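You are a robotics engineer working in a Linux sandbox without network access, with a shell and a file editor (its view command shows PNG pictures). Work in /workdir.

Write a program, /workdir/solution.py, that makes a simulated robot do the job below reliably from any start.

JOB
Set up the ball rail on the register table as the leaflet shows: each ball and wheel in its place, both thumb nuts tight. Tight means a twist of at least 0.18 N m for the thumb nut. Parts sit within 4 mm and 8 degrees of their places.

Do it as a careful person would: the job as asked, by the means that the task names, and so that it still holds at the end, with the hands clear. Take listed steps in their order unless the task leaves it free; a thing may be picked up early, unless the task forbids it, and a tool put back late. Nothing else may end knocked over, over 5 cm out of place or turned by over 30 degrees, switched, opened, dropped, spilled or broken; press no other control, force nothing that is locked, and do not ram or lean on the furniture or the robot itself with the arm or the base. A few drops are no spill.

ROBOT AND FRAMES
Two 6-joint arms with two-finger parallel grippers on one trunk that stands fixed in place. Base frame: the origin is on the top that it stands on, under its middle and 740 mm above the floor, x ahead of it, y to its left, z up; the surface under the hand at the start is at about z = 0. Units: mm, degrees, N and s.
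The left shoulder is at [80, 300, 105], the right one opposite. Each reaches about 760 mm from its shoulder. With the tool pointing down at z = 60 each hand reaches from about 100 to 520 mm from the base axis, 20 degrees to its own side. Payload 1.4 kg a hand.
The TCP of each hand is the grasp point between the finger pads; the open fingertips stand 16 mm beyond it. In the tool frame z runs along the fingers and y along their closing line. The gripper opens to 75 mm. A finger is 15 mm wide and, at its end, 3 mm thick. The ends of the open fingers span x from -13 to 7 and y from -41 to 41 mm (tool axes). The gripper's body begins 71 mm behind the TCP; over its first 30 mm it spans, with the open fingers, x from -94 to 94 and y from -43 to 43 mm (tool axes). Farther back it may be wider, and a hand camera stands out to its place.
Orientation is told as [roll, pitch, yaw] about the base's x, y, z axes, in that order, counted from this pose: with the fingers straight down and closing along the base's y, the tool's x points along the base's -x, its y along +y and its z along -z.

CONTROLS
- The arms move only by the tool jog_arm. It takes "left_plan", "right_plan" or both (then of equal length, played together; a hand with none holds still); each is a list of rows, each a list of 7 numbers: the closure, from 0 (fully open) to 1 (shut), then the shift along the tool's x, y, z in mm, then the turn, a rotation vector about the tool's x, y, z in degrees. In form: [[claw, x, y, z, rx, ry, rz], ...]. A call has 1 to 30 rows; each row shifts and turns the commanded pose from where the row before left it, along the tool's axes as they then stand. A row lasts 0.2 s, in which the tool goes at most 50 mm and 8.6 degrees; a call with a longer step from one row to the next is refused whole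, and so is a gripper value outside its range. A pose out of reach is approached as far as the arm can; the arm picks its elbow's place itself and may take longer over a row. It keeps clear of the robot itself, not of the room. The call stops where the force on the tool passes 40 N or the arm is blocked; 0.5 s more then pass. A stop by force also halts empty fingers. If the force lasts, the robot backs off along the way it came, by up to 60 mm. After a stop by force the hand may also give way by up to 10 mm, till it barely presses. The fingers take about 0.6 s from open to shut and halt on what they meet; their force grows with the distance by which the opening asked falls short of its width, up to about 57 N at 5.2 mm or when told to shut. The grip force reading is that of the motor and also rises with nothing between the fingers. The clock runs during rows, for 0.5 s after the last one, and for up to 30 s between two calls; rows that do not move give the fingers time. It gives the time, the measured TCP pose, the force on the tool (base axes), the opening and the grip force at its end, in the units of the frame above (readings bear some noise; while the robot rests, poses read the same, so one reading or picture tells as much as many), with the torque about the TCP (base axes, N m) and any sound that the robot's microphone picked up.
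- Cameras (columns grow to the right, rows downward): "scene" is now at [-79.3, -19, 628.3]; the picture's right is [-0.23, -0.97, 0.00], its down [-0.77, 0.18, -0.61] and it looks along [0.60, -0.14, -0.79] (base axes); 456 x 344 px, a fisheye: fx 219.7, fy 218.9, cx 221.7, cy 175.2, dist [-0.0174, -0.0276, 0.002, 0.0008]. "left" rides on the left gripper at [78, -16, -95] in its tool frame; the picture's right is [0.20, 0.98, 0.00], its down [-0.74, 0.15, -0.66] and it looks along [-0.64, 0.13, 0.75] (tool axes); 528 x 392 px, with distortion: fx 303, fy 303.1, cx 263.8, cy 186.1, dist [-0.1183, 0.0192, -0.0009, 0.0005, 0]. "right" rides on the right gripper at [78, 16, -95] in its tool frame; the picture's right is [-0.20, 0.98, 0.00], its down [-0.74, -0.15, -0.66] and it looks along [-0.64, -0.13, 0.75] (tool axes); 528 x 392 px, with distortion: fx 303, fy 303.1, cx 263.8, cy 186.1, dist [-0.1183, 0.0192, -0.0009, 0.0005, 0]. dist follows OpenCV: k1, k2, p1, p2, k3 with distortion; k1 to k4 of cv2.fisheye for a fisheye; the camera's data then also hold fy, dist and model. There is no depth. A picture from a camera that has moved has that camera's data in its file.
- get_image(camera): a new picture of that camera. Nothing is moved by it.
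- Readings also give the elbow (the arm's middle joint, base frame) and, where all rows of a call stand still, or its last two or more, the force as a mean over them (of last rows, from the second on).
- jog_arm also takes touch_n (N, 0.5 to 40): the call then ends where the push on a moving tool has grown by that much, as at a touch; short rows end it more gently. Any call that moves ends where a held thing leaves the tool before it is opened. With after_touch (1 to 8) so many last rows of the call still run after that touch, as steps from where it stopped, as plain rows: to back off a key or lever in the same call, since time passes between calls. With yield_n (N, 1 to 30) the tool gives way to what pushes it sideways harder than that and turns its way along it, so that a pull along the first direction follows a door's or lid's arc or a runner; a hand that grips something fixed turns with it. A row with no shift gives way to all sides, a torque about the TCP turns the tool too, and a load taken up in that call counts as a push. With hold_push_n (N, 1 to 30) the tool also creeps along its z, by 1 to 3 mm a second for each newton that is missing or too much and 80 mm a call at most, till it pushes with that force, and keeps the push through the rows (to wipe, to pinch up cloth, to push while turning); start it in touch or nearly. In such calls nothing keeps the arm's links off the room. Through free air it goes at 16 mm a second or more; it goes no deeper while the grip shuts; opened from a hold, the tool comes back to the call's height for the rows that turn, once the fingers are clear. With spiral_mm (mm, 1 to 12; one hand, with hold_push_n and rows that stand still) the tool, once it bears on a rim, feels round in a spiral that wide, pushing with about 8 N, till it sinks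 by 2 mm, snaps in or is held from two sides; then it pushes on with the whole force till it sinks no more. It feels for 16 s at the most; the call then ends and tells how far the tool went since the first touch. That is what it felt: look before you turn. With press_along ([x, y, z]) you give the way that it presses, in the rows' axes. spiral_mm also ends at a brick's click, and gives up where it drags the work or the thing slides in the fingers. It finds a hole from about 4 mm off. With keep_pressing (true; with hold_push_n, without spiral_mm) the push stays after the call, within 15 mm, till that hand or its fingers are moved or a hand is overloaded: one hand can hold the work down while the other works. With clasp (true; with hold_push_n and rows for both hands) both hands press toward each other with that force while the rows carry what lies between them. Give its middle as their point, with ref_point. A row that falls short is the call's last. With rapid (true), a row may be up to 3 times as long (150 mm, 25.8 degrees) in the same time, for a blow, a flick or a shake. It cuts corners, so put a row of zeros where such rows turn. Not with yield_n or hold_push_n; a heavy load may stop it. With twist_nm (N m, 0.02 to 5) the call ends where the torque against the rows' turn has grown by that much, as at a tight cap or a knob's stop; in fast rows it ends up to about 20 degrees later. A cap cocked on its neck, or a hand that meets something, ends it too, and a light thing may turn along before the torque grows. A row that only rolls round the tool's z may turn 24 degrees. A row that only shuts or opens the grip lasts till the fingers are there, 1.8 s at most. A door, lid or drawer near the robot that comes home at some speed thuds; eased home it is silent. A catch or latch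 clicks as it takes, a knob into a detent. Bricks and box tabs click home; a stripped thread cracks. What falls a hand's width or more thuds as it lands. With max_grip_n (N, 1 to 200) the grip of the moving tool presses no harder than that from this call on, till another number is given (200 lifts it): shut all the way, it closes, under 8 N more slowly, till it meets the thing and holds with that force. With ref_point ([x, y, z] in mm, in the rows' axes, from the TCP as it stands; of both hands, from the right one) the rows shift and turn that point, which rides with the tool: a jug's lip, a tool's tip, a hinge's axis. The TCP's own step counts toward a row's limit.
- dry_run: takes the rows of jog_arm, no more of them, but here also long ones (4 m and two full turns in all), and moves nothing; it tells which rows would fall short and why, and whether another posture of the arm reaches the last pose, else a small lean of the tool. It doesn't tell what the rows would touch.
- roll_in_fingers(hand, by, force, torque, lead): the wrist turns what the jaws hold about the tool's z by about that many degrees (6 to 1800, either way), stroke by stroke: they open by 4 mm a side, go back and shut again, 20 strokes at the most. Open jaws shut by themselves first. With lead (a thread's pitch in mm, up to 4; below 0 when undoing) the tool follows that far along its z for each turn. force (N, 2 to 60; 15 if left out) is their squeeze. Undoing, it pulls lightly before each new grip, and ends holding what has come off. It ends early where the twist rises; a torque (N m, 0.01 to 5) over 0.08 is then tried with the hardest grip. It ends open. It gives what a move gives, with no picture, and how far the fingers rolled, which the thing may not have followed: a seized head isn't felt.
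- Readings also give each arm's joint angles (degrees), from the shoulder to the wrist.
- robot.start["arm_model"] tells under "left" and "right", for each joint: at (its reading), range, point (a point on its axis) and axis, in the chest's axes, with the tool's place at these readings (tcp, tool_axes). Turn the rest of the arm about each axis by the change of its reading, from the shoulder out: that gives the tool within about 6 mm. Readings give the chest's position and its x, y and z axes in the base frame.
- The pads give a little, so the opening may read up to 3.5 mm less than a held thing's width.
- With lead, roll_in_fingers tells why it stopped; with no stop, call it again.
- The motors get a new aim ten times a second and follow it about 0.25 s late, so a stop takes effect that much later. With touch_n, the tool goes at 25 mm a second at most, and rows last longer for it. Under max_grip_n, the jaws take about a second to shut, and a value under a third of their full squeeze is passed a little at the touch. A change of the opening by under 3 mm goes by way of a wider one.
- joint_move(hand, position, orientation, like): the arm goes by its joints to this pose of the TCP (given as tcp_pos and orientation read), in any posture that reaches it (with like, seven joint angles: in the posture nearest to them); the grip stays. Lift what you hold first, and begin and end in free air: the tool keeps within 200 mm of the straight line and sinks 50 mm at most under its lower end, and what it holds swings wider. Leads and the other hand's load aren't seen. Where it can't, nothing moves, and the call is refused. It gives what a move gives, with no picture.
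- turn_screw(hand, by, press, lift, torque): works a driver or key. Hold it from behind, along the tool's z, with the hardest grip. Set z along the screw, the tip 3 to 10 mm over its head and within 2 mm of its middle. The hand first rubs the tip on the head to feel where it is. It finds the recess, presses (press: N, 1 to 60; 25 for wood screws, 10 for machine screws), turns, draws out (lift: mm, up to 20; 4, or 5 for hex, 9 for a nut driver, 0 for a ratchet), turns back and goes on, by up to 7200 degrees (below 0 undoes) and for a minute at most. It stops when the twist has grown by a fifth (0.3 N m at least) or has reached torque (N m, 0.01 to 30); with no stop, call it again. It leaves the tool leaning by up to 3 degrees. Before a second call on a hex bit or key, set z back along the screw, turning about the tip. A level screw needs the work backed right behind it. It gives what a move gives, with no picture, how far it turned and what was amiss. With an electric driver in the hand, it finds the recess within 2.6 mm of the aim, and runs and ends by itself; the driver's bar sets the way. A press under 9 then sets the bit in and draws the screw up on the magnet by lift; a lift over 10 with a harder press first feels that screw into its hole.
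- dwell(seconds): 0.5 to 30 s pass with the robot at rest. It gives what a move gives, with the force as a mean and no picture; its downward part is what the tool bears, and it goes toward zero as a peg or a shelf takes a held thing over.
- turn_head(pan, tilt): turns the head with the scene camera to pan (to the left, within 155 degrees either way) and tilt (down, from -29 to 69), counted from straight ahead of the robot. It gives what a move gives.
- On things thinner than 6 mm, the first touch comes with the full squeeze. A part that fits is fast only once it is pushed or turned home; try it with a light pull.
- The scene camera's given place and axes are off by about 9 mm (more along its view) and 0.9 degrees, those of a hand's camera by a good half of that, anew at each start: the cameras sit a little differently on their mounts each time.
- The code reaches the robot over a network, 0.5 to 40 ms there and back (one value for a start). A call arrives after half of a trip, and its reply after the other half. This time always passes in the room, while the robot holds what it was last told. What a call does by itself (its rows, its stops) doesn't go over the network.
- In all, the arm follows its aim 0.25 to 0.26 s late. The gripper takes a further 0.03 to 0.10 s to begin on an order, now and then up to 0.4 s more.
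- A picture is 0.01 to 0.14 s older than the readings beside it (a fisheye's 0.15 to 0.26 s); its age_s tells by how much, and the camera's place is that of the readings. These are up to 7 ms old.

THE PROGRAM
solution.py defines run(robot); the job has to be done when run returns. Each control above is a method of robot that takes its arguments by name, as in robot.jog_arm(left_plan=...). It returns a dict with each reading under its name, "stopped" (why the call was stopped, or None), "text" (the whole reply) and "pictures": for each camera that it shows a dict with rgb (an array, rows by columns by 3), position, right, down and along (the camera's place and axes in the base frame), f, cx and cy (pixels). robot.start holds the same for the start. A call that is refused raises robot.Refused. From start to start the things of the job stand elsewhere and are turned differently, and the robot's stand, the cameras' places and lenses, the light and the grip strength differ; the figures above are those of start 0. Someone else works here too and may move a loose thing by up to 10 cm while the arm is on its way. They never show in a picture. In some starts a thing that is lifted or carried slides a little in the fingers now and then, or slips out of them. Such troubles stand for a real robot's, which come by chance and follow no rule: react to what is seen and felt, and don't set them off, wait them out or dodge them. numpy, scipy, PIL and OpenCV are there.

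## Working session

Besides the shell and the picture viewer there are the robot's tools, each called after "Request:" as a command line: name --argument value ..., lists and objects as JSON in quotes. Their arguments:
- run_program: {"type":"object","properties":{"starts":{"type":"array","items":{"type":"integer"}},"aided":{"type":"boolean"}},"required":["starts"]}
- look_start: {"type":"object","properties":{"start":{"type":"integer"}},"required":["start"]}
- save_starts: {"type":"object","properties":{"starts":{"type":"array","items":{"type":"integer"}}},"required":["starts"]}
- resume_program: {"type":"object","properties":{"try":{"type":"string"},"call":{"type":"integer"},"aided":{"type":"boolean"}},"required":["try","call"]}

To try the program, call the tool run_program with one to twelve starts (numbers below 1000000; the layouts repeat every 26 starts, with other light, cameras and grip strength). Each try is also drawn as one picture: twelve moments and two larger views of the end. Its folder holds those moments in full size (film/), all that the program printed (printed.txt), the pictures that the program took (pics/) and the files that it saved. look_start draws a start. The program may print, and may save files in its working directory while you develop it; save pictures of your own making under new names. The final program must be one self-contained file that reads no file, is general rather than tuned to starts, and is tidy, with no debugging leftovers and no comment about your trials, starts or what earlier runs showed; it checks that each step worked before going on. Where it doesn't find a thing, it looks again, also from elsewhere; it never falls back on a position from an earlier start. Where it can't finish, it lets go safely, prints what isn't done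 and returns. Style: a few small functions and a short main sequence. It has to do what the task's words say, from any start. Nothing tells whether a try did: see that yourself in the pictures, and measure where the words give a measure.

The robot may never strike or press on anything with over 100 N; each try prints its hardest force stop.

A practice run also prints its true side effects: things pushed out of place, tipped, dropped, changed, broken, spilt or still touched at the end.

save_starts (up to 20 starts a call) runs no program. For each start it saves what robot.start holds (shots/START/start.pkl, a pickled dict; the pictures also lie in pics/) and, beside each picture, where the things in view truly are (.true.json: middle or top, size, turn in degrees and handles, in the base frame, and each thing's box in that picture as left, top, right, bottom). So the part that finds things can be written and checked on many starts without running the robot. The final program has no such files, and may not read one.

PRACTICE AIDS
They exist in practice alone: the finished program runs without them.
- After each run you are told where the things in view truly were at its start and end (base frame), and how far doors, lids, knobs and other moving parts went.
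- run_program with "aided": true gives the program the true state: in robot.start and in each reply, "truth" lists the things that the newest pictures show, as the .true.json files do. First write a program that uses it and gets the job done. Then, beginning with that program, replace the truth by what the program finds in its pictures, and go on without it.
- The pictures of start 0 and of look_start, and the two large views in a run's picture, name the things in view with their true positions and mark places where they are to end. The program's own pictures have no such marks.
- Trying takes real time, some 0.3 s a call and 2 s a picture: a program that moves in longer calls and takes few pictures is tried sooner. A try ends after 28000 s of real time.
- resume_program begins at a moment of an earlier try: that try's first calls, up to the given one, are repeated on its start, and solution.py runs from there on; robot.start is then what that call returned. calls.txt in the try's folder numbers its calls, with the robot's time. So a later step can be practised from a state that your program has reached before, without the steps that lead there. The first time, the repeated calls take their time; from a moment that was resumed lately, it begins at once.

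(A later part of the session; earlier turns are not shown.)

```bash
cd /workdir; cat src/e_steps.py src/f_main.py
```

```text
# ---------------------------------------------------------------- finding things

def on_table(cell, points, rim=0):
    x, y, _ = np.moveaxis(apply(inv(cell.table), points), -1, 0)
    return (abs(x + 5) < 52 + rim) & (abs(y) < 207 + rim)


def candidates(cell, pic, kind, count, near=None):
    """The likeliest places of such a thing in the picture, other than in its seat; of like ones, the left first."""
    found = []
    for score, T in spots(pic, kind, np.arange(-90, 90, 3) if kind in BARS else [heading(cell.table[:, 1])], cell.table):
        x, y, _ = apply(inv(cell.table), T[:3, 3])
        score = min(score, 0.7) + np.clip(y, 0, 250) / 2500
        score -= 0.3 * on_table(cell, T[:3, 3]) + max(0, cell.arm_for(T).polar(T)[0] - 400) / 300
        if -320 < x < 340 and abs(y) < 470 and not any(apart(T, seat) < 16 for seat in cell.filled):
            found.append((score - (0 if near is None else apart(T, near) / 500), T))
    return [T for _, T in sorted(found, key=lambda spot: -spot[0])[:count]]


def grounded(cell, pic, kind, T):
    """T, slid along the line of sight to the height of what the thing lies on."""
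    height = kind.rest
    if kind in BALLS:
        uv = pic.project(circle(T[:3, 3] - 7 * Z, 15)[0])
        u, v = np.round(uv[pic.shows(uv)]).astype(int).T
        height = kind.rest if pic.shade("wood")[v, u].sum() > 0.3 * len(u) else 11
    if on_table(cell, T[:3, 3]):
        height = TABLE_TOP + (11 if kind in BALLS else kind.rest)
    sight = T[:3, 3] - pic.pose[:3, 3]
    return frame(sight * (height - T[2, 3]) / sight[2]) @ T


def convincing(pic, kind, found, share):
    """Whether the fit is that good and lies on the thing's colour."""
    return found.share > share and (kind in BARS + BALLS or coloured(pic, kind, found.pose) > 0.4)


def examine(arm, kind, guess):
    """Look at a place; gives the picture and the pose of such a thing in it, if there is one."""
    pic = arm.look_at(guess)
    for T in candidates(arm.cell, pic, kind, 3, guess):
        found = measure(pic, kind, grounded(arm.cell, pic, kind, T), 30 if kind in BARS else 12)
        if convincing(pic, kind, found, kind.sure):
            return pic, found.pose
    return pic, None


def track(cell, kind, guess, liked):
    """Follow a guess till such a thing shows right before a hand: that arm, its picture and the thing's pose."""
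    for _ in range(3):
        arm = cell.arm_for(guess, liked)
        pic, T = examine(arm, kind, guess)
        if T is None:
            break
        if apart(T, guess) < 45 and cell.arm_for(T, arm) is arm:
            return arm, pic, T
        guess = T
    return None


def glimpses(cell):
    """Pictures of the bench from ever other places, each with how many of its candidates are worth a look."""
    yield cell.view, 1
    cell.make_way(None)
    yield cell.overview(), 3
    for bearing in (-20, 20, 55, 85):
        for arm in cell.arms:
            for radius in (200, 340) if bearing < 80 else (200,):
                yield arm.look_at(frame(arm.linkage.base + turn(-arm.sign * bearing * Z) @ (radius * X))), 1
    cell.make_way(None)
    yield cell.overview(), 5


def find(cell, kind, liked=None):
    """The arm that has found a thing of this kind, its picture, and the thing's pose."""
    for view, count in glimpses(cell):
        for guess in candidates(cell, view, kind, count):
            found = track(cell, kind, guess, liked)
            view.hide(apply(guess, kind.box), 1)
            if found:
                return found
    raise Trouble(f"no {kind.name} is to be seen")


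def holes(kind):
    return [STUD_SPAN * X, -STUD_SPAN * X] if kind in BARS else [0 * X]


def in_place(pic, kind, seat):
    """Whether the picture shows such a thing in the seat."""
    found = measure(pic, kind, seat, 8, (0.5, 0.5, 4, 1, 1, 0.1) if kind is NUT else None)
    miss = np.linalg.norm(apply(found.pose, holes(kind)) - apply(seat, holes(kind)), axis=1).max()
    return convincing(pic, kind, found, 0.4) and miss < (7 if kind in BARS + BALLS else 3.5)


# ---------------------------------------------------------------- picking up and setting down

def heights(cell, pic):
    """How high things may stand on each cell of the bench's grid; large ones behind the table rise like the leaflet."""
    ground = np.dstack([np.ones(BENCH.shape[:2]), np.zeros(BENCH.shape[:2])])
    for view in (cell.view, pic):
        layers, shown = from_above(view, np.dstack([view.shade("bench"), view.shade("wood")]), 15)
        ground[shown] = layers[shown]
    x = apply(inv(cell.table), BENCH)[..., 0]
    taken = cv2.morphologyEx(np.uint8(ground.sum(-1) < 0.4), cv2.MORPH_OPEN, np.ones((4, 4)))
    large = cv2.morphologyEx(cv2.morphologyEx(taken, cv2.MORPH_CLOSE, np.ones((7, 7))) * (x > 110), cv2.MORPH_OPEN, np.ones((41, 41)))
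    height = np.where(taken, 16 + 1.5 * CELL * cv2.distanceTransform(taken, cv2.DIST_L2, 3), 8 * ground[..., 1])
    height = np.maximum(height, 2.2 * CELL * np.cumsum(cv2.dilate(large, np.ones((15, 11))), 0))
    height = np.where(on_table(cell, BENCH, 8), np.where(abs(x) < 20, 40, np.where(x > 35, 18, 12)), height)
    return cv2.dilate(np.float32(height), np.ones((3, 3)))


def crowding(height, tool, *widths):
    """How deep the hand at this pose would reach into things, opened to these widths."""
    points = np.vstack([(part[:, None] + np.linspace(0, 1, 8)[:, None, None, None] * (part - part[:, None])).reshape(-1, 3)
                        for width in widths for part in hand_parts(width)] + [CAMERA])
    points = apply(tool, points)
    i, j = np.clip(np.round((points - BENCH[0, 0])[:, :2] / CELL).astype(int), 0, np.array(height.shape) - 1).T
    return np.max(height[i, j] + 4 - points[:, 2], initial=0)


def grip_pose(kind, T, R):
    return frame(apply(T, kind.hold[0] * Z), R) @ frame(-kind.hold[1] * Z)


def grips(arm, kind, T):
    """The tool's axes with which the thing can be gripped, each with how little it is liked."""
    radius, bearing = arm.polar(T)
    leans, rolls = (-20, -30) if radius < 125 else (0, 10, 20, 30, -15, -30), range(-90, 91, 15)
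    if kind in BARS + WHEELS:
        return [(abs(lean), T[:3, :3] @ pointing(0, lean)) for lean in leans]
    if kind is NUT:
        return [(abs(lean) + abs(roll) / 30, pointing(bearing + roll, lean)) for roll in rolls for lean in leans]
    return [(abs(lean) / 2 + abs(roll) / 30, pointing(bearing, lean) @ turn(roll * Z)) for roll in rolls for lean in leans]


def choose_grip(arm, pic, kind, T, goals):
    """The tool's pose for the best grip that the arm reaches, and with which it brings the thing to the goals."""
    pic.hide(apply(T, kind.box), 5)
    arm.cell.view.hide(apply(T, kind.box), 2)
    height = heights(arm.cell, pic)
    tools = [(dislike, grip_pose(kind, T, R)) for dislike, R in grips(arm, kind, T)]
    weight = 0 if kind in BARS + WHEELS else 5
    for _, tool in sorted(tools, key=lambda grip: grip[0] + weight * crowding(height, grip[1], kind.width, kind.width + 14)):
        hover, later = tool @ frame(-35 * Z), [goal @ inv(T) @ tool for goal in goals]
        if arm.reaches(tool, hover, raised(tool, 52 if kind in BARS else 24), *later) and arm.clears_body(hover, tool):
            return tool
    raise Trouble(f"the {arm.side} hand cannot grip the {kind.name}")


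def pick(arm, pic, kind, T, goals=()):
    """Pick up the thing at T, as seen in that picture."""
    if abs(arm.roll(T @ frame(R=DOWN))) > 90:
        T = T @ frame(R=turn(180 * Z))
    tool = choose_grip(arm, pic, kind, T, goals)
    if kind not in BARS + WHEELS:
        T = frame(T[:3, 3], turn((heading(tool[:, 1]) - 90) * Z))
    arm.claw = 1 - kind.width / 75
    arm.travel(tool @ frame(-35 * Z))
    arm.open(kind.width + 14)
    found = measure(arm.look(), kind, T, 10)
    if found.share < 0.4 or apart(found.pose, T) > 10:
        raise Trouble(f"the {kind.name} has been moved")
    tool = found.pose @ inv(T) @ tool
    arm.move(tool @ frame(-20 * Z), 2, pace=14)
    arm.move(tool, 1.5, pace=10)
    arm.confirm(tool)
    arm.grip(kind)
    arm.load, arm.origin, arm.in_hand = kind, found.pose, inv(arm.pose) @ found.pose
    arm.in_hand[1, 3] = 0
    arm.move(raised(arm.pose, 24), 5, pace=14)


def fetch(cell, kind):
    """Find such a thing and pick it up; gives the arm that holds it."""
    arm, pic, T = find(cell, kind)
    pick(arm, pic, kind, T)
    return arm


def beside_table(arm, T):
    """Where a bar stands that is being turned beside the table, on its way from or to T."""
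    x, share = (15, 0.65) if on_table(arm.cell, T[:3, 3], 20) else (45, 1)
    return frame(apply(arm.cell.table, (x, arm.sign * 355, BAR_PASS)), turn(share * heading(T[:, 0]) * Z))


def carry(arm, goal):
    """Bring the load above the goal. A bar is turned beside the table, where there is room for it."""
    cell, here = arm.cell, arm.pose @ arm.in_hand
    if arm.load not in BARS:
        return arm.travel(arm.leaning(arm.aloft(arm.holding(goal))))
    start, end = (frame([*T[:2, 3], BAR_PASS if on_table(cell, T[:3, 3], 20) else 52], turn(heading(T[:, 0]) * Z)) for T in (here, goal))
    arm.move(arm.holding(start), 5, pace=20)
    if apart(start, end) > 30:
        for T in (beside_table(arm, start), beside_table(arm, end), end):
            arm.look()
            arm.go(arm.holding(T))


def let_go(arm):
    """Open the fingers a little and draw them back."""
    arm.open(min(75, arm.width + 11))
    arm.move(arm.leaning(arm.pose @ frame(-35 * Z)), 6, pace=25)


def set_down(arm, T):
    carry(arm, T)
    arm.look()
    arm.move(arm.holding(raised(T, 15)), 2, pace=14)
    arm.move(arm.holding(raised(T, -1)), 2, pace=5)
    let_go(arm)


def wiggle(arm, radius):
    """Circle ever wider, up to radius, and come back to the middle."""
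    n = int(6 * radius) + 6
    k = np.arange(1, n + 1)
    size = np.minimum(np.minimum(k / (n - 4), 1), (n - k) / 2)
    arm.jog([shifted(arm.read, s * np.array([radius * np.cos(a), radius * np.sin(a), 0, 0, 0, np.sin(0.6 * a)])) for a, s in zip(k, size)])


def lower(arm, seat, rim):
    """Lower the load into its seat, feeling the way past what may catch it rim above that."""
    def lack():
        return apply(inv(seat) @ arm.pose @ arm.in_hand, holes(arm.load))[:, 2].max()

    over = raised(seat, rim + 4)
    for radius in (2.5, 3.5, 5, 5):
        arm.move(arm.holding(over), 2, pace=12)
        arm.look(at_load=arm.load not in WHEELS)
        arm.settle(arm.holding(over), 1.0, 4)
        arm.confirm(arm.holding(over))
        arm.go(arm.holding(raised(seat, max(rim - 10, -4))), pace=4)
        if lack() > rim - 3.3:
            wiggle(arm, radius)
        if lack() <= rim - 3.3:
            return arm.go(raised(arm.pose, -lack() - 2), pace=5)
    raise Trouble(f"the {arm.load.name} does not go into its place")


def aim_round(arm, seat):
    """Choose the most upright lean, along the rail, at which the tool brings a ball or a wheel to the seat."""
    for lean in range(0, 31, 5):
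        arm.in_hand[:3, :3] = (seat[:3, :3] @ pointing(0, lean)).T @ seat[:3, :3]
        if arm.reaches(arm.holding(seat), arm.holding(raised(seat, 20))):
            return
    raise Trouble(f"the {arm.side} hand cannot bring the {arm.load.name} to its place")


def free_spot(cell, pic):
    """A place on the bench in front of the table with room around it, which both hands reach."""
    height = heights(cell, pic)
    places = [cell.table @ frame((x, y, 0)) for x in (-105, -130) for y in (10, -10, 30, -35, 55)]
    return min(places, key=lambda T: np.sum(height[np.linalg.norm(BENCH - T[:3, 3], axis=-1) < 42] > 10))


def facing(arm, T):
    """T, turned so that the hand that holds a nut reaches it, looking outward if it can."""
    for roll in (0, 45, -45, 90, -90):
        seat = frame(T[:3, 3], turn((arm.polar(T)[1] + roll) * Z))
        if arm.reaches(arm.holding(seat), arm.holding(raised(seat, 40))):
            return seat
    raise Trouble(f"the {arm.side} hand cannot bring the thumb nut to {np.round(T[:3, 3])}")


# ---------------------------------------------------------------- the steps

def find_table(cell):
    """Find the table from the head, and tie both hands' readings to it."""
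    cell.call("turn_head", pan=0, tilt=62)
    found = spots(cell.overview(), TABLE, np.arange(60, 121, 2))
    if not found:
        raise Trouble("the register table is not to be seen")
    cell.table = found[0][1] @ frame((0, -5, 0), turn(-90 * Z))
    cell.anchor = placed(cell.table, TABLE.outline)
    views = [((-45, 150, 115), 0), ((-35, 70, 90), 45), ((0, 0, 85), 90), ((-10, 160, 95), 80)]
    for arm in cell.arms:
        arm.calibrate([cell.table @ frame((x, arm.sign * y, z), pointing(-arm.sign * yaw)) for (x, y, z), yaw in views])
        arm.park()
    cell.overview()


def inward(arm, seat):
    """The seat, turned end for end if need be, so that the hand that reaches it looks toward the other arm."""
    return seat @ frame(R=turn((90 + arm.sign * 90) * Z))


def put_bar(cell, kind, seats):
    arm, pic, T = find(cell, kind)
    seat = inward(arm, seats[0])
    pick(arm, pic, kind, T, [raised(seat, BAR_PASS + 5 - seat[2, 3])])
    carry(arm, seat)
    lower(arm, seat, STUD_TOP - seat[2, 3])
    let_go(arm)
    return arm, seat


def put_ball(cell, kind, seats):
    arm = fetch(cell, kind)
    seat = raised(inward(arm, min(seats, key=lambda seat: arm.polar(seat)[0])), 10)
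    aim_round(arm, seat)
    arm.travel(frame(cell.table[:3, :3] @ (-45, 0, 18)) @ arm.holding(seat), arm.holding(raised(seat, 18)))
    arm.look()
    arm.move(arm.holding(raised(seat, 10)), 2, pace=10)
    arm.move(arm.holding(seat), 2.5, pace=8)
    arm.confirm(arm.holding(seat))
    let_go(arm)
    return arm, seat


def put_nut(cell, kind, seats):
    arm = cell.arm_for(seats[0])
    holder, pic, T = find(cell, kind, arm)
    pick(holder, pic, kind, T)
    if holder is not arm:
        spot = free_spot(cell, pic)
        set_down(holder, facing(holder, spot))
        found = track(cell, kind, spot, arm)
        if not found or found[0] is not arm:
            raise Trouble("the thumb nut is not where it was set down")
        pick(arm, found[1], kind, found[2])
    seat = facing(arm, seats[0])
    carry(arm, seat)
    lower(arm, seat, STUD_TOP - THREAD_TOP)
    let_go(arm)
    return arm, seat


def put_wheel(cell, kind, seats):
    arm = fetch(cell, kind)
    seat = inward(arm, seats[0])
    aim_round(arm, seat)
    carry(arm, seat)
    arm.look()
    arm.move(arm.leaning(arm.holding(raised(seat, 33))), 1.5, pace=14)
    lower(arm, seat, 9.5)
    let_go(arm)
    return arm, seat


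def place(cell, put, kind, seats):
    """Put a thing of this kind into each of the seats, and see that it sits there."""
    def empty():
        return [seat for seat in seats if not any(np.allclose(seat, other) for other in cell.filled)]

    def check(arm, spot):
        pic = arm.look_at(spot)
        cell.filled += [seat for seat in empty() if in_place(pic, kind, seat)]

    for seat in empty() if cell.troubled else ():
        check(cell.arm_for(seat), seat)
    while count := len(empty()):
        check(*put(cell, kind, empty()))
        if len(empty()) == count:
            raise Trouble(f"the {kind.name} is not in its place")


def lay_bar(cell, kind, height):
    seat = cell.seat(0, height)
    place(cell, put_bar, kind, [seat])
    cell.filled.pop()
    parts = [placed(cell.table, table_outline(False)), placed(cell.seat(0, RAIL_SEAT), rail_outline(kind is KEEPER))]
    cell.anchor = np.concatenate(parts + ([placed(seat, KEEPER.outline)] if kind is KEEPER else []))


def drop_balls(cell, kind, pockets):
    place(cell, put_ball, kind, [cell.seat((4 - pocket) * POCKET_PITCH, TABLE_TOP + 11) for pocket in pockets])


def start_nut(cell, side):
    place(cell, put_nut, NUT, [cell.seat(side * STUD_SPAN, THREAD_TOP)])
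    cell.top = THREAD_TOP + 26


def set_wheel(cell, kind, side):
    place(cell, put_wheel, kind, [cell.seat(side * FORK_SPAN, TABLE_TOP + 22)])


def around_nut(arm, seat, rolls):
    """The tool's poses, as they read, with the fingers around the nut on that seat."""
    bearing = arm.polar(seat)[1]
    return [arm.as_read(grip_pose(NUT, raised(seat, 2), pointing(bearing + roll))) for roll in rolls]


def cinch(arm, friction):
    """Turn on in small steps; tells whether the twist has reached 0.38 N m beyond the wrist's friction."""
    while arm.roll(arm.pose) > -115:
        arm.jog([arm.read @ frame(R=turn(4 * Z))])
        if arm.reading("moment")[2] > friction + 0.38:
            return True
    return False


def tighten_nut(cell, side):
    """Screw the nut down stroke by stroke till it is tight."""
    seat = cell.seat(side * STUD_SPAN, NUT_SEAT)
    arm = cell.arm_for(seat)
    start = grip_pose(NUT, raised(seat, 3), pointing(arm.polar(seat)[1] + 112))
    cell.make_way(arm)
    arm.travel(raised(start, 25))
    arm.look()
    arm.open(46)
    arm.move(start, 1.5, pace=10)
    frictions = [0.08]
    for _ in range(18):
        arm.grip(NUT)
        if not arm.jog(around_nut(arm, seat, np.linspace(104, -88, 25)), twist_nm=0.17):
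            frictions.append(arm.reading("moment")[2])
        elif cinch(arm, max(0.05, np.median(frictions))):
            let_go(arm)
            if not in_place(arm.look_at(seat), NUT, seat):
                raise Trouble("the thumb nut has stuck above the keeper bar")
            return
        arm.open(46)
        roll = arm.roll(arm.pose)
        arm.jog(around_nut(arm, seat, np.linspace(roll, 112, int((112 - roll) / 20) + 2)), rapid=True)
        arm.settle(start, 2)
    raise Trouble("the thumb nut does not get tight")


# ---------------------------------------------------------------- the job

STEPS = [("find the register table", find_table),
         ("ball rail on the studs", lay_bar, RAIL, RAIL_SEAT),
         ("steel balls in pockets 1 and 2", drop_balls, STEEL_BALL, (1, 2)),
         ("glass balls in pockets 3 and 4", drop_balls, GLASS_BALL, (3, 4)),
         ("plastic balls in pockets 5 to 7", drop_balls, PLASTIC_BALL, (5, 6, 7)),
         ("keeper bar on the studs", lay_bar, KEEPER, KEEPER_SEAT),
         ("left thumb nut on its stud", start_nut, 1),
         ("left thumb nut tight", tighten_nut, 1),
         ("right thumb nut on its stud", start_nut, -1),
         ("right thumb nut tight", tighten_nut, -1),
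         ("rubber wheel in the left fork", set_wheel, RUBBER_WHEEL, 1),
         ("brush wheel in the right fork", set_wheel, BRUSH_WHEEL, -1)]


def clear_hands(cell):
    """Put back what the hands still hold, and park them."""
    for arm in sorted(cell.arms, key=lambda arm: -arm.miss(arm.home)):
        if arm.load and arm.width > arm.load.width - 5:
            set_down(arm, arm.origin)
        elif arm.width < 70:
            let_go(arm)
        arm.open()
        arm.park()


def attempt(cell, step, *arguments):
    """Do a step, starting it afresh with free hands if it goes wrong; tells whether it got done."""
    cell.troubled = False
    for _ in range(6):
        try:
            if cell.troubled:
                clear_hands(cell)
                cell.overview()
            step(cell, *arguments)
            return True
        except (Trouble, cell.robot.Refused) as trouble:
            print("Trouble:", trouble)
            cell.troubled = True
    return False


def run(robot):
    cell = Cell(robot)
    to_do = list(STEPS)
    while to_do and attempt(cell, *to_do[0][1:]):
        to_do.pop(0)
    attempt(cell, clear_hands)
    print("Not done: " + "; ".join(step[0] for step in to_do) if to_do else "The ball rail is set up.")
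```

```bash
cd /workdir; cat src/a_vision.py src/c_kin.py
```

```text
"""Sets up the ball rail on the register table. Lengths are in mm, angles in degrees, forces in N."""
from collections import namedtuple
from dataclasses import dataclass

import cv2
import numpy as np
from scipy.linalg import block_diag
from scipy.spatial.transform import Rotation

X, Y, Z = np.eye(3)


# ---------------------------------------------------------------- frames

def unit(v):
    return v / (np.linalg.norm(v, axis=-1, keepdims=True) + 1e-12)


def turn(rotvec):
    return Rotation.from_rotvec(rotvec, degrees=True).as_matrix()


def rotvec(R):
    return Rotation.from_matrix(R).as_rotvec(degrees=True)


def frame(p=(0, 0, 0), R=np.eye(3)):
    T = np.eye(4)
    T[:3, :3], T[:3, 3] = R, p
    return T


def inv(T):
    return frame(-T[:3, :3].T @ T[:3, 3], T[:3, :3].T)


def apply(T, points):
    return np.asarray(points, float) @ T[:3, :3].T + T[:3, 3]


def nudge(d):
    """The frame of a small step: a shift in mm, then a rotation vector in degrees."""
    return frame(d[:3], turn(d[3:]))


def step_of(T):
    return np.r_[T[:3, 3], rotvec(T[:3, :3])]


# ---------------------------------------------------------------- pictures

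# Colours as log(red / green), log(blue / green) and log(green) less those of the bench, with their spreads.
TONES = {"bench": ((0, 0, -0.1), (0.06, 0.07, 0.5)), "cream": ((0.16, 0.1, 0.45), (0.07, 0.08, 0.25)),
         "olive": ((0.18, -0.09, -0.1), (0.06, 0.07, 0.3)), "wood": ((0.39, -0.18, -0.3), (0.1, 0.12, 0.4)),
         "blue": ((-0.11, 0.46, -0.6), (0.13, 0.15, 0.5)), "yellow": ((0.24, -1.2, 0.4), (0.13, 0.45, 0.5)),
         "orange": ((0.62, -0.6, -0.15), (0.14, 0.22, 0.4)), "red": ((1.1, 0.07, -0.9), (0.35, 0.15, 0.5)),
         "green": ((-0.55, -0.27, 0), (0.22, 0.13, 0.5)), "steel": ((0.12, 0.17, 0.05), (0.08, 0.07, 0.35)),
         "black": ((0.13, 0.21, -0.9), (0.09, 0.1, 0.35))}


class Picture:
    """A camera picture with its lens and the camera's pose."""

    def __init__(self, data):
        self.rgb = cv2.GaussianBlur(data["rgb"].astype(np.float32), (0, 0), 0.6)
        self.f = np.array([data["f"], data["fy"]])
        self.c = np.array([data["cx"], data["cy"]])
        self.dist, self.fisheye = np.array(data["dist"], float), data["model"] == "fisheye"
        axes = np.array([data["right"], data["down"], data["along"]]).T
        self.pose = frame(data["position"], Rotation.from_matrix(axes).as_matrix())
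        self.hidden = np.zeros(self.rgb.shape[:2], np.uint8)
        self.shades = None

    def pixels(self, q):
        """Pixels of points given in the camera's frame."""
        d = self.dist
        if self.fisheye:
            r = np.hypot(q[..., 0], q[..., 1]) + 1e-9
            t = np.arctan2(r, q[..., 2])
            xy = q[..., :2] * (t * np.polyval([*d[::-1], 1], t * t) / r)[..., None]
        else:
            a, b = np.moveaxis(q[..., :2] / np.maximum(q[..., 2:], 1e-3), -1, 0)
            r2 = np.minimum(a * a + b * b, 2.5)
            k = 1 + d[0] * r2 + d[1] * r2 ** 2 + d[4] * r2 ** 3
            xy = np.stack([a * k + 2 * d[2] * a * b + d[3] * (r2 + 2 * a * a),
                           b * k + d[2] * (r2 + 2 * b * b) + 2 * d[3] * a * b], -1)
        return np.clip(xy * self.f + self.c, -9999, 9999)

    def project(self, points):
        return self.pixels(apply(inv(self.pose), points))

    def sample(self, uv):
        uv = uv.astype(np.float32)
        return cv2.remap(self.rgb, uv[..., 0], uv[..., 1], cv2.INTER_LINEAR, borderMode=cv2.BORDER_REPLICATE)

    def shows(self, uv, rim=4):
        h, w = self.hidden.shape
        u, v = np.moveaxis(np.round(uv).astype(int), -1, 0)
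        inside = (u >= rim) & (u < w - rim) & (v >= rim) & (v < h - rim)
        return inside & (self.hidden[np.clip(v, 0, h - 1), np.clip(u, 0, w - 1)] == 0)

    def shade(self, names):
        """How surely each pixel has one of these colours (0 to 1); colours are told relative to the bench's."""
        if self.shades is None:
            tone = np.log(self.rgb + 6) @ np.array([[1, 0, 0], [-1, -1, 1], [0, 1, 0]], np.float32)
            red, blue, light = np.moveaxis(tone, -1, 0)
            bench = (red < -0.02) & (blue < -0.04) & (light > 3.6) & (red + blue < -0.25) & (abs(red - blue) < 0.33)
            tone -= np.median(tone[bench], 0) if bench.sum() > 500 else np.float32([-0.12, -0.22, 4.7])
            odds = {key: 1 / (1 + np.sum(((tone - np.float32(mean)) / np.float32(spread)) ** 2, -1)) ** 3
                    for key, (mean, spread) in TONES.items()}
            total = sum(odds.values()) + 1e-4
            self.shades = {key: value / total for key, value in odds.items()}
        return sum(self.shades[name] for name in names.split())

    def hide(self, points, rim=3):
        """Leave out of all fits what the convex hull of these points covers."""
        points = np.asarray(points, float)
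        q = apply(inv(self.pose), points[:, None, None] + np.linspace(0, 1, 9)[:, None] * (points - points[:, None])[:, :, None])
        q = q.reshape(-1, 3)
        q = q[q[:, 2] > 10]
        if len(q) > 2:
            hull = cv2.convexHull(np.round(self.pixels(q)).astype(np.int32))
            cv2.fillConvexPoly(self.hidden, hull, 1)
            cv2.polylines(self.hidden, [hull], True, 1, 2 * rim)


# ---------------------------------------------------------------- outlines
# An outline is an array with one row for each sample of an edge: its point, its direction, the way
# to its inner side, the normals of the two faces that meet in it, the colour that grows toward the
# inner side, and (radius of its rounding, length it stands for, weight).

def edge(points, tangent, inward, colour, faces=None, radius=0.0, weight=1.0):
    points = np.asarray(points, float)
    spacing = np.linalg.norm(points[1] - points[0])
    one, two = faces if faces is not None else (0 * Z, 0 * Z)
    parts = points, tangent, inward, one, two, colour, (radius, spacing, weight)
    return np.stack([np.broadcast_to(np.asarray(a, float), points.shape) for a in parts], 1)


def line(a, b, inward, colour, spacing=2.5, **kw):
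    a, b = np.array(a, float), np.array(b, float)
    n = max(2, int(np.linalg.norm(b - a) / spacing))
    return edge(a + (b - a) * ((np.arange(n) + 0.5) / n)[:, None], unit(b - a), inward, colour, **kw)


def circle(centre, r, axis=Z, n=24):
    """Points of a circle, its directions there and the ways out from its centre."""
    u = unit(np.cross(axis, X if abs(axis[0]) < 0.7 else Y))
    angle = np.arange(n)[:, None] * 2 * np.pi / n
    out = np.cos(angle) * u + np.sin(angle) * np.cross(axis, u)
    return np.asarray(centre, float) + r * out, np.cross(axis, out), out


def disc(centre, r, colour, axis=Z, n=24, **kw):
    points, tangent, out = circle(centre, r, axis, n)
    return edge(points, tangent, -out, colour, **kw)


def polygon(corners, colour, **kw):
    """A flat patch; its corners run anticlockwise as seen from above."""
    corners = np.array(corners, float)
    return np.concatenate([line(a, b, np.cross(Z, unit(b - a)), colour, **kw)
                           for a, b in zip(corners, np.roll(corners, -1, 0))])


def block(low, high, colour, **kw):
    """The contour of a box: those of its edges show that part a seen face from an unseen one."""
    box, parts = np.array([low, high], float), []
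    for k in range(3):
        i, j = (k + 1) % 3, (k + 2) % 3
        for a, b in ((0, 0), (0, 1), (1, 0), (1, 1)):
            ends = box.copy()
            ends[:, i], ends[:, j] = box[a, i], box[b, j]
            one, two = np.eye(3)[i] * (2 * a - 1), np.eye(3)[j] * (2 * b - 1)
            parts.append(line(*ends, -one - two, colour, faces=(one, two), **kw))
    return np.concatenate(parts)


def drum(a, b, r, colour, n=32, **kw):
    """The contour of a cylinder from a to b."""
    a, b = np.array(a, float), np.array(b, float)
    axis, parts = unit(b - a), []
    for centre, cap in ((a, -axis), (b, axis)):
        points, tangent, out = circle(centre, r, axis, n)
        parts.append(edge(points, tangent, -out - cap, colour, faces=(out, cap), **kw))
    return np.concatenate(parts + [rod(a, b, r, colour, **kw)])


def rod(a, b, r, colour, **kw):
    """The two straight sides of a cylinder; an edge with no inner side has it on its left."""
    return np.concatenate([line(p, q, 0 * Z, colour, 2.0, radius=r, **kw) for p, q in ((a, b), (b, a))])


def placed(T, outline):
    out = outline.copy()
    out[:, :5] = outline[:, :5] @ T[:3, :3].T
    out[:, 0] += T[:3, 3]
    return out


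EDGE_NOISE = 0.7
Fit = namedtuple("Fit", "pose share information")


def seen_edges(pic, outline, T):
    """The samples that show with the thing at T: points, pixels, inward normals, colours, weights."""
    to_cam = inv(pic.pose) @ T
    p, tangent, inward, one, two, colour, extra = np.moveaxis(outline, 1, 0)
    sight = unit(inv(to_cam)[:3, 3] - p)
    side = unit(np.cross(tangent, sight))
    side *= np.where(np.sum(side * inward, 1) < 0, -1, 1)[:, None]
    p = p - extra[:, :1] * side
    q = apply(to_cam, p)
    uv = pic.pixels(q)
    along = pic.pixels(apply(to_cam, p + 0.1 * tangent)) - uv
    normal = unit(along[:, ::-1] * [1, -1])
    normal *= np.sign(np.sum(normal * (pic.pixels(apply(to_cam, p + 0.1 * side)) - uv), 1))[:, None]
    weight = extra[:, 2] * np.minimum(1, np.linalg.norm(along, axis=1) * extra[:, 1] * 10 / 2.5)
    keep = (np.sum(one * sight, 1) * np.sum(two * sight, 1) <= 0) & (q[:, 2] > 30) & pic.shows(uv)
    return p[keep], uv[keep], normal[keep], colour[keep], weight[keep]


def find_edges(pic, uv, normal, colour, reach):
    """How far along each normal the picture's edge lies (pixels), and how clear it is (0 to 1)."""
    s = np.arange(-reach - 1.0, reach + 1.1, 0.5)
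    spots = uv[:, None] + s[:, None] * normal[:, None]
    aside = (normal[:, ::-1] * [1, -1])[:, None]
    profile = np.einsum("nsc,nc->ns", sum(pic.sample(spots + k * aside) for k in (-1, 0, 1)) / 3, colour)
    slope = profile[:, 2:] - profile[:, :-2]
    s, mid = s[2:-2], slope[:, 1:-1]
    peak = (mid >= slope[:, :-2]) & (mid > slope[:, 2:]) & (mid > 0) & pic.shows(spots[:, 2:-2], 1)
    k = np.argmax(peak * np.sqrt(np.abs(mid)) * np.exp(-0.5 * (s / reach) ** 2), 1)
    rows = np.arange(len(uv))
    before, top, after = (slope[rows, k + i] for i in range(3))
    offset = s[k] + 0.25 * np.clip((after - before) / (2 * top - before - after + 1e-6), -1, 1)
    return offset, peak[rows, k] * top ** 2 / (top ** 2 + 3.0 ** 2)


def refine(pic, outline, T, expected, hold):
    """Fit the outline's pose to the picture's edges, starting at T; hold ties it to the expected pose."""
    for reach in (7, 4, 2.5, 2):
        p, uv, normal, colour, weight = seen_edges(pic, outline, T)
        if len(p) < 8:
            return Fit(expected, 0.0, 0 * hold)
        offset, clear = find_edges(pic, uv, normal, colour, reach)
        goal = np.sum(uv * normal, 1) + offset

        def misfit(pose):
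            return np.sum(pic.project(apply(pose, p)) * normal, 1) - goal

        miss = -offset
        J = np.stack([(misfit(T @ nudge(d)) - miss) / 0.01 for d in 0.01 * np.eye(6)], 1)
        for scale in (reach / 2, reach / 3, reach / 4, reach / 5):
            w = weight * clear / (1 + (miss / scale) ** 2) ** 2 / EDGE_NOISE ** 2
            T = T @ nudge(-np.linalg.solve(J.T * w @ J + hold, J.T @ (w * miss) + hold @ step_of(inv(expected) @ T)))
            miss = misfit(T)
    return Fit(T, np.sum(weight * clear / (1 + (miss / 0.8) ** 4)) / np.sum(weight), J.T * w @ J)


def search(pic, outline, T, pixels, degrees):
    """Poses near T, as from a turned camera, at which the outline best lies on the picture's edges."""
    p, uv, normal, colour, weight = seen_edges(pic, outline, T)
    if len(p) < 8:
        return []
    pick = np.linspace(0, len(p) - 1, min(len(p), 250)).astype(int)
    uv, normal, colour, weight = uv[pick], normal[pick], colour[pick], weight[pick]
    soft = cv2.GaussianBlur(pic.rgb, (0, 0), 1.3)
    slopes = np.concatenate([cv2.Sobel(soft, -1, 1, 0), cv2.Sobel(soft, -1, 0, 1)], 2) / 8 * (pic.hidden == 0)[..., None]
    pad = int(pixels) + 60
    slopes = np.pad(slopes, ((pad, pad), (pad, pad), (0, 0)))
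    n, found = int(pixels) // 2 * 2, []
    for roll in np.arange(-degrees, degrees + 0.1, 1.5):
        spin = turn([0, 0, roll])[:2, :2]
        score = 0
        for (u, v), (a, b), c, w in zip(np.round((uv - pic.c) @ spin.T + pic.c + pad).astype(int), normal @ spin.T, colour, weight):
            patch = slopes[v - n:v + n + 1:2, u - n:u + n + 1:2] @ np.array([[*(a * c), *(b * c)], [*(b * c), *(-a * c)]], np.float32).T
            score = score + w * np.clip((patch[..., 0] - np.abs(patch[..., 1])) / 3, 0, 1)
        score = score.astype(np.float32)
        for v, u in np.argwhere(score == cv2.dilate(score, np.ones((7, 7)))):
            found.append((score[v, u], np.degrees((n - 2 * v) / pic.f[1]), np.degrees((2 * u - n) / pic.f[0]), roll))
    return [pic.pose @ frame(R=turn(angles)) @ inv(pic.pose) @ T for _, *angles in sorted(found, reverse=True)[:5]]


def fit(pic, outline, T, spread, pixels=0, degrees=0):
    """The best pose of an outline expected at T, sought that many pixels and degrees around it.

    spread: how far the pose may differ from T in its own axes (mm, degrees), or its covariance.
    """
    hold = np.linalg.inv(spread if np.ndim(spread) == 2 else np.diag(np.square(spread)))
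    starts = [T] + (search(pic, outline, T, pixels, degrees) if pixels else [])
    return max((refine(pic, outline, start, T, hold) for start in starts), key=lambda found: found.share)


# ---------------------------------------------------------------- where the hands truly are

DOWN = np.diag([-1.0, 1.0, -1.0])
JOINTS = [0, 1, 3, 4, 5, 6]


def shifted(T, d):
    """T shifted by d[:3] and turned by d[3:] about its own origin, in the base's axes."""
    return frame(T[:3, 3] + d[:3], turn(d[3:]) @ T[:3, :3])


def offset(T, goal):
    """The shift and turn, in the base's axes, that lead from T to goal."""
    return np.r_[goal[:3, 3] - T[:3, 3], rotvec(goal[:3, :3] @ T[:3, :3].T)]


class Linkage:
    """An arm's joints, and what sightings of the table have taught about the errors of their readings.

    The error of the tool's pose is a Gaussian process: offsets and sag of the joints and misplaced
    mounts hold everywhere, and a small rest holds only near the posture in which it was seen.
    """
    LOCAL = np.diag(np.square([0.7, 0.7, 0.7, 0.15, 0.15, 0.2]))
    PLAY = np.diag(np.square([0.3, 0.3, 0.3, 0.1, 0.1, 0.2]))

    def __init__(self, model, chest):
        self.at, self.range = np.array(model["at"])[JOINTS], np.array(model["range"])[JOINTS]
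        self.points, self.axes = np.array(model["point"])[JOINTS] + chest, unit(np.array(model["axis"])[JOINTS])
        self.tool = frame(np.add(model["tcp"], chest), Rotation.from_matrix(np.transpose(model["tool_axes"])).as_matrix())
        self.base = self.points[0] * [1, 1, 0]
        self.sightings = []

    def chain(self, q):
        """The tool's pose, and a point and the axis of each joint."""
        T, points, axes = np.eye(4), [], []
        for p, a, R in zip(self.points, self.axes, turn(self.axes * (q - self.at)[:, None])):
            points.append(apply(T, p))
            axes.append(T[:3, :3] @ a)
            T = T @ frame(p - R @ p, R)
        return T @ self.tool, np.array(points), np.array(axes)

    @staticmethod
    def swing(T, points, axes):
        """How the tool at T moves for one degree about each of these axes."""
        return np.hstack([np.radians(np.cross(axes, T[:3, 3] - points)), axes]).T

    def solve(self, goal):
        """The joint angles that read as this pose, and the room that they leave to their limits."""
        x, y, _ = goal[:3, 3] - self.base
        q = np.r_[np.degrees(np.arctan2(y, x)) * self.axes[0, 2], self.at[1:]]
        for _ in range(30):
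            T, points, axes = self.chain(q)
            d = np.linalg.lstsq(self.swing(T, points, axes), offset(T, goal), rcond=1e-3)[0]
            q = q + d * min(1, 25 / np.abs(d).max(initial=1))
            if np.abs(d).max() < 0.1:
                return q, min(np.min(q - self.range[:, 0]), np.min(self.range[:, 1] - q))
        return q, -90

    def causes(self, q):
        """The tool's error for each of its lasting causes, at their usual sizes."""
        T, points, axes = self.chain(q)
        joints = self.swing(T, points, axes)
        lever = np.sum(np.cross(apply(T, -130 * Z) - points, -Z) * axes, 1) / 300
        return np.hstack([2.0 * joints, lever * joints, np.eye(6, 3) * [15, 15, 8], 0.7 * self.swing(T, self.base, np.eye(3)),
                          block_diag(0.7 * T[:3, :3], 0.3 * T[:3, :3])])

    def error(self, q):
        """The tool's true pose less the one that is read at these joint angles, and its covariance."""
        angles = np.array([q] + [sighting[0] for sighting in self.sightings])
        causes = np.vstack([self.causes(q)] + [sighting[1] for sighting in self.sightings])
        near = np.exp(-0.5 * np.sum(((angles[:, None] - angles) / [20, 20, 20, 20, 20, 60]) ** 2, -1))
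        K = causes @ causes.T + np.kron(near, self.LOCAL) + np.kron(np.eye(len(angles)), self.PLAY)
        if not self.sightings:
            return np.zeros(6), K
        information = block_diag(*[sighting[2] for sighting in self.sightings])
        gain = np.linalg.solve(np.eye(len(information)) + K[6:, 6:] @ information, K[6:, :6]).T
        return gain @ np.concatenate([sighting[3] for sighting in self.sightings]), K[:6, :6] - gain @ information @ K[6:, :6]

    def sight(self, pic, q, read, mount, anchor, pixels):
        """Fit the anchor, an outline in the base frame, to a hand's picture and learn from it; gives its share."""
        error, spread = self.error(q)
        tool = shifted(read, error)
        pivot, pic.pose = frame(tool[:3, 3]), tool @ mount
        found = fit(pic, placed(inv(pivot), anchor), pivot, spread, pixels, pixels // 8)
        if found.share > (0.5 if pixels else 0.35):
            step = offset(tool, pivot @ inv(found.pose) @ tool)
            evidence = found.information @ (error + step) + np.linalg.solve(spread, step)
            self.sightings.append((q, self.causes(q), found.information, evidence))
            pic.pose = shifted(tool, step) @ mount
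        return found.share
```

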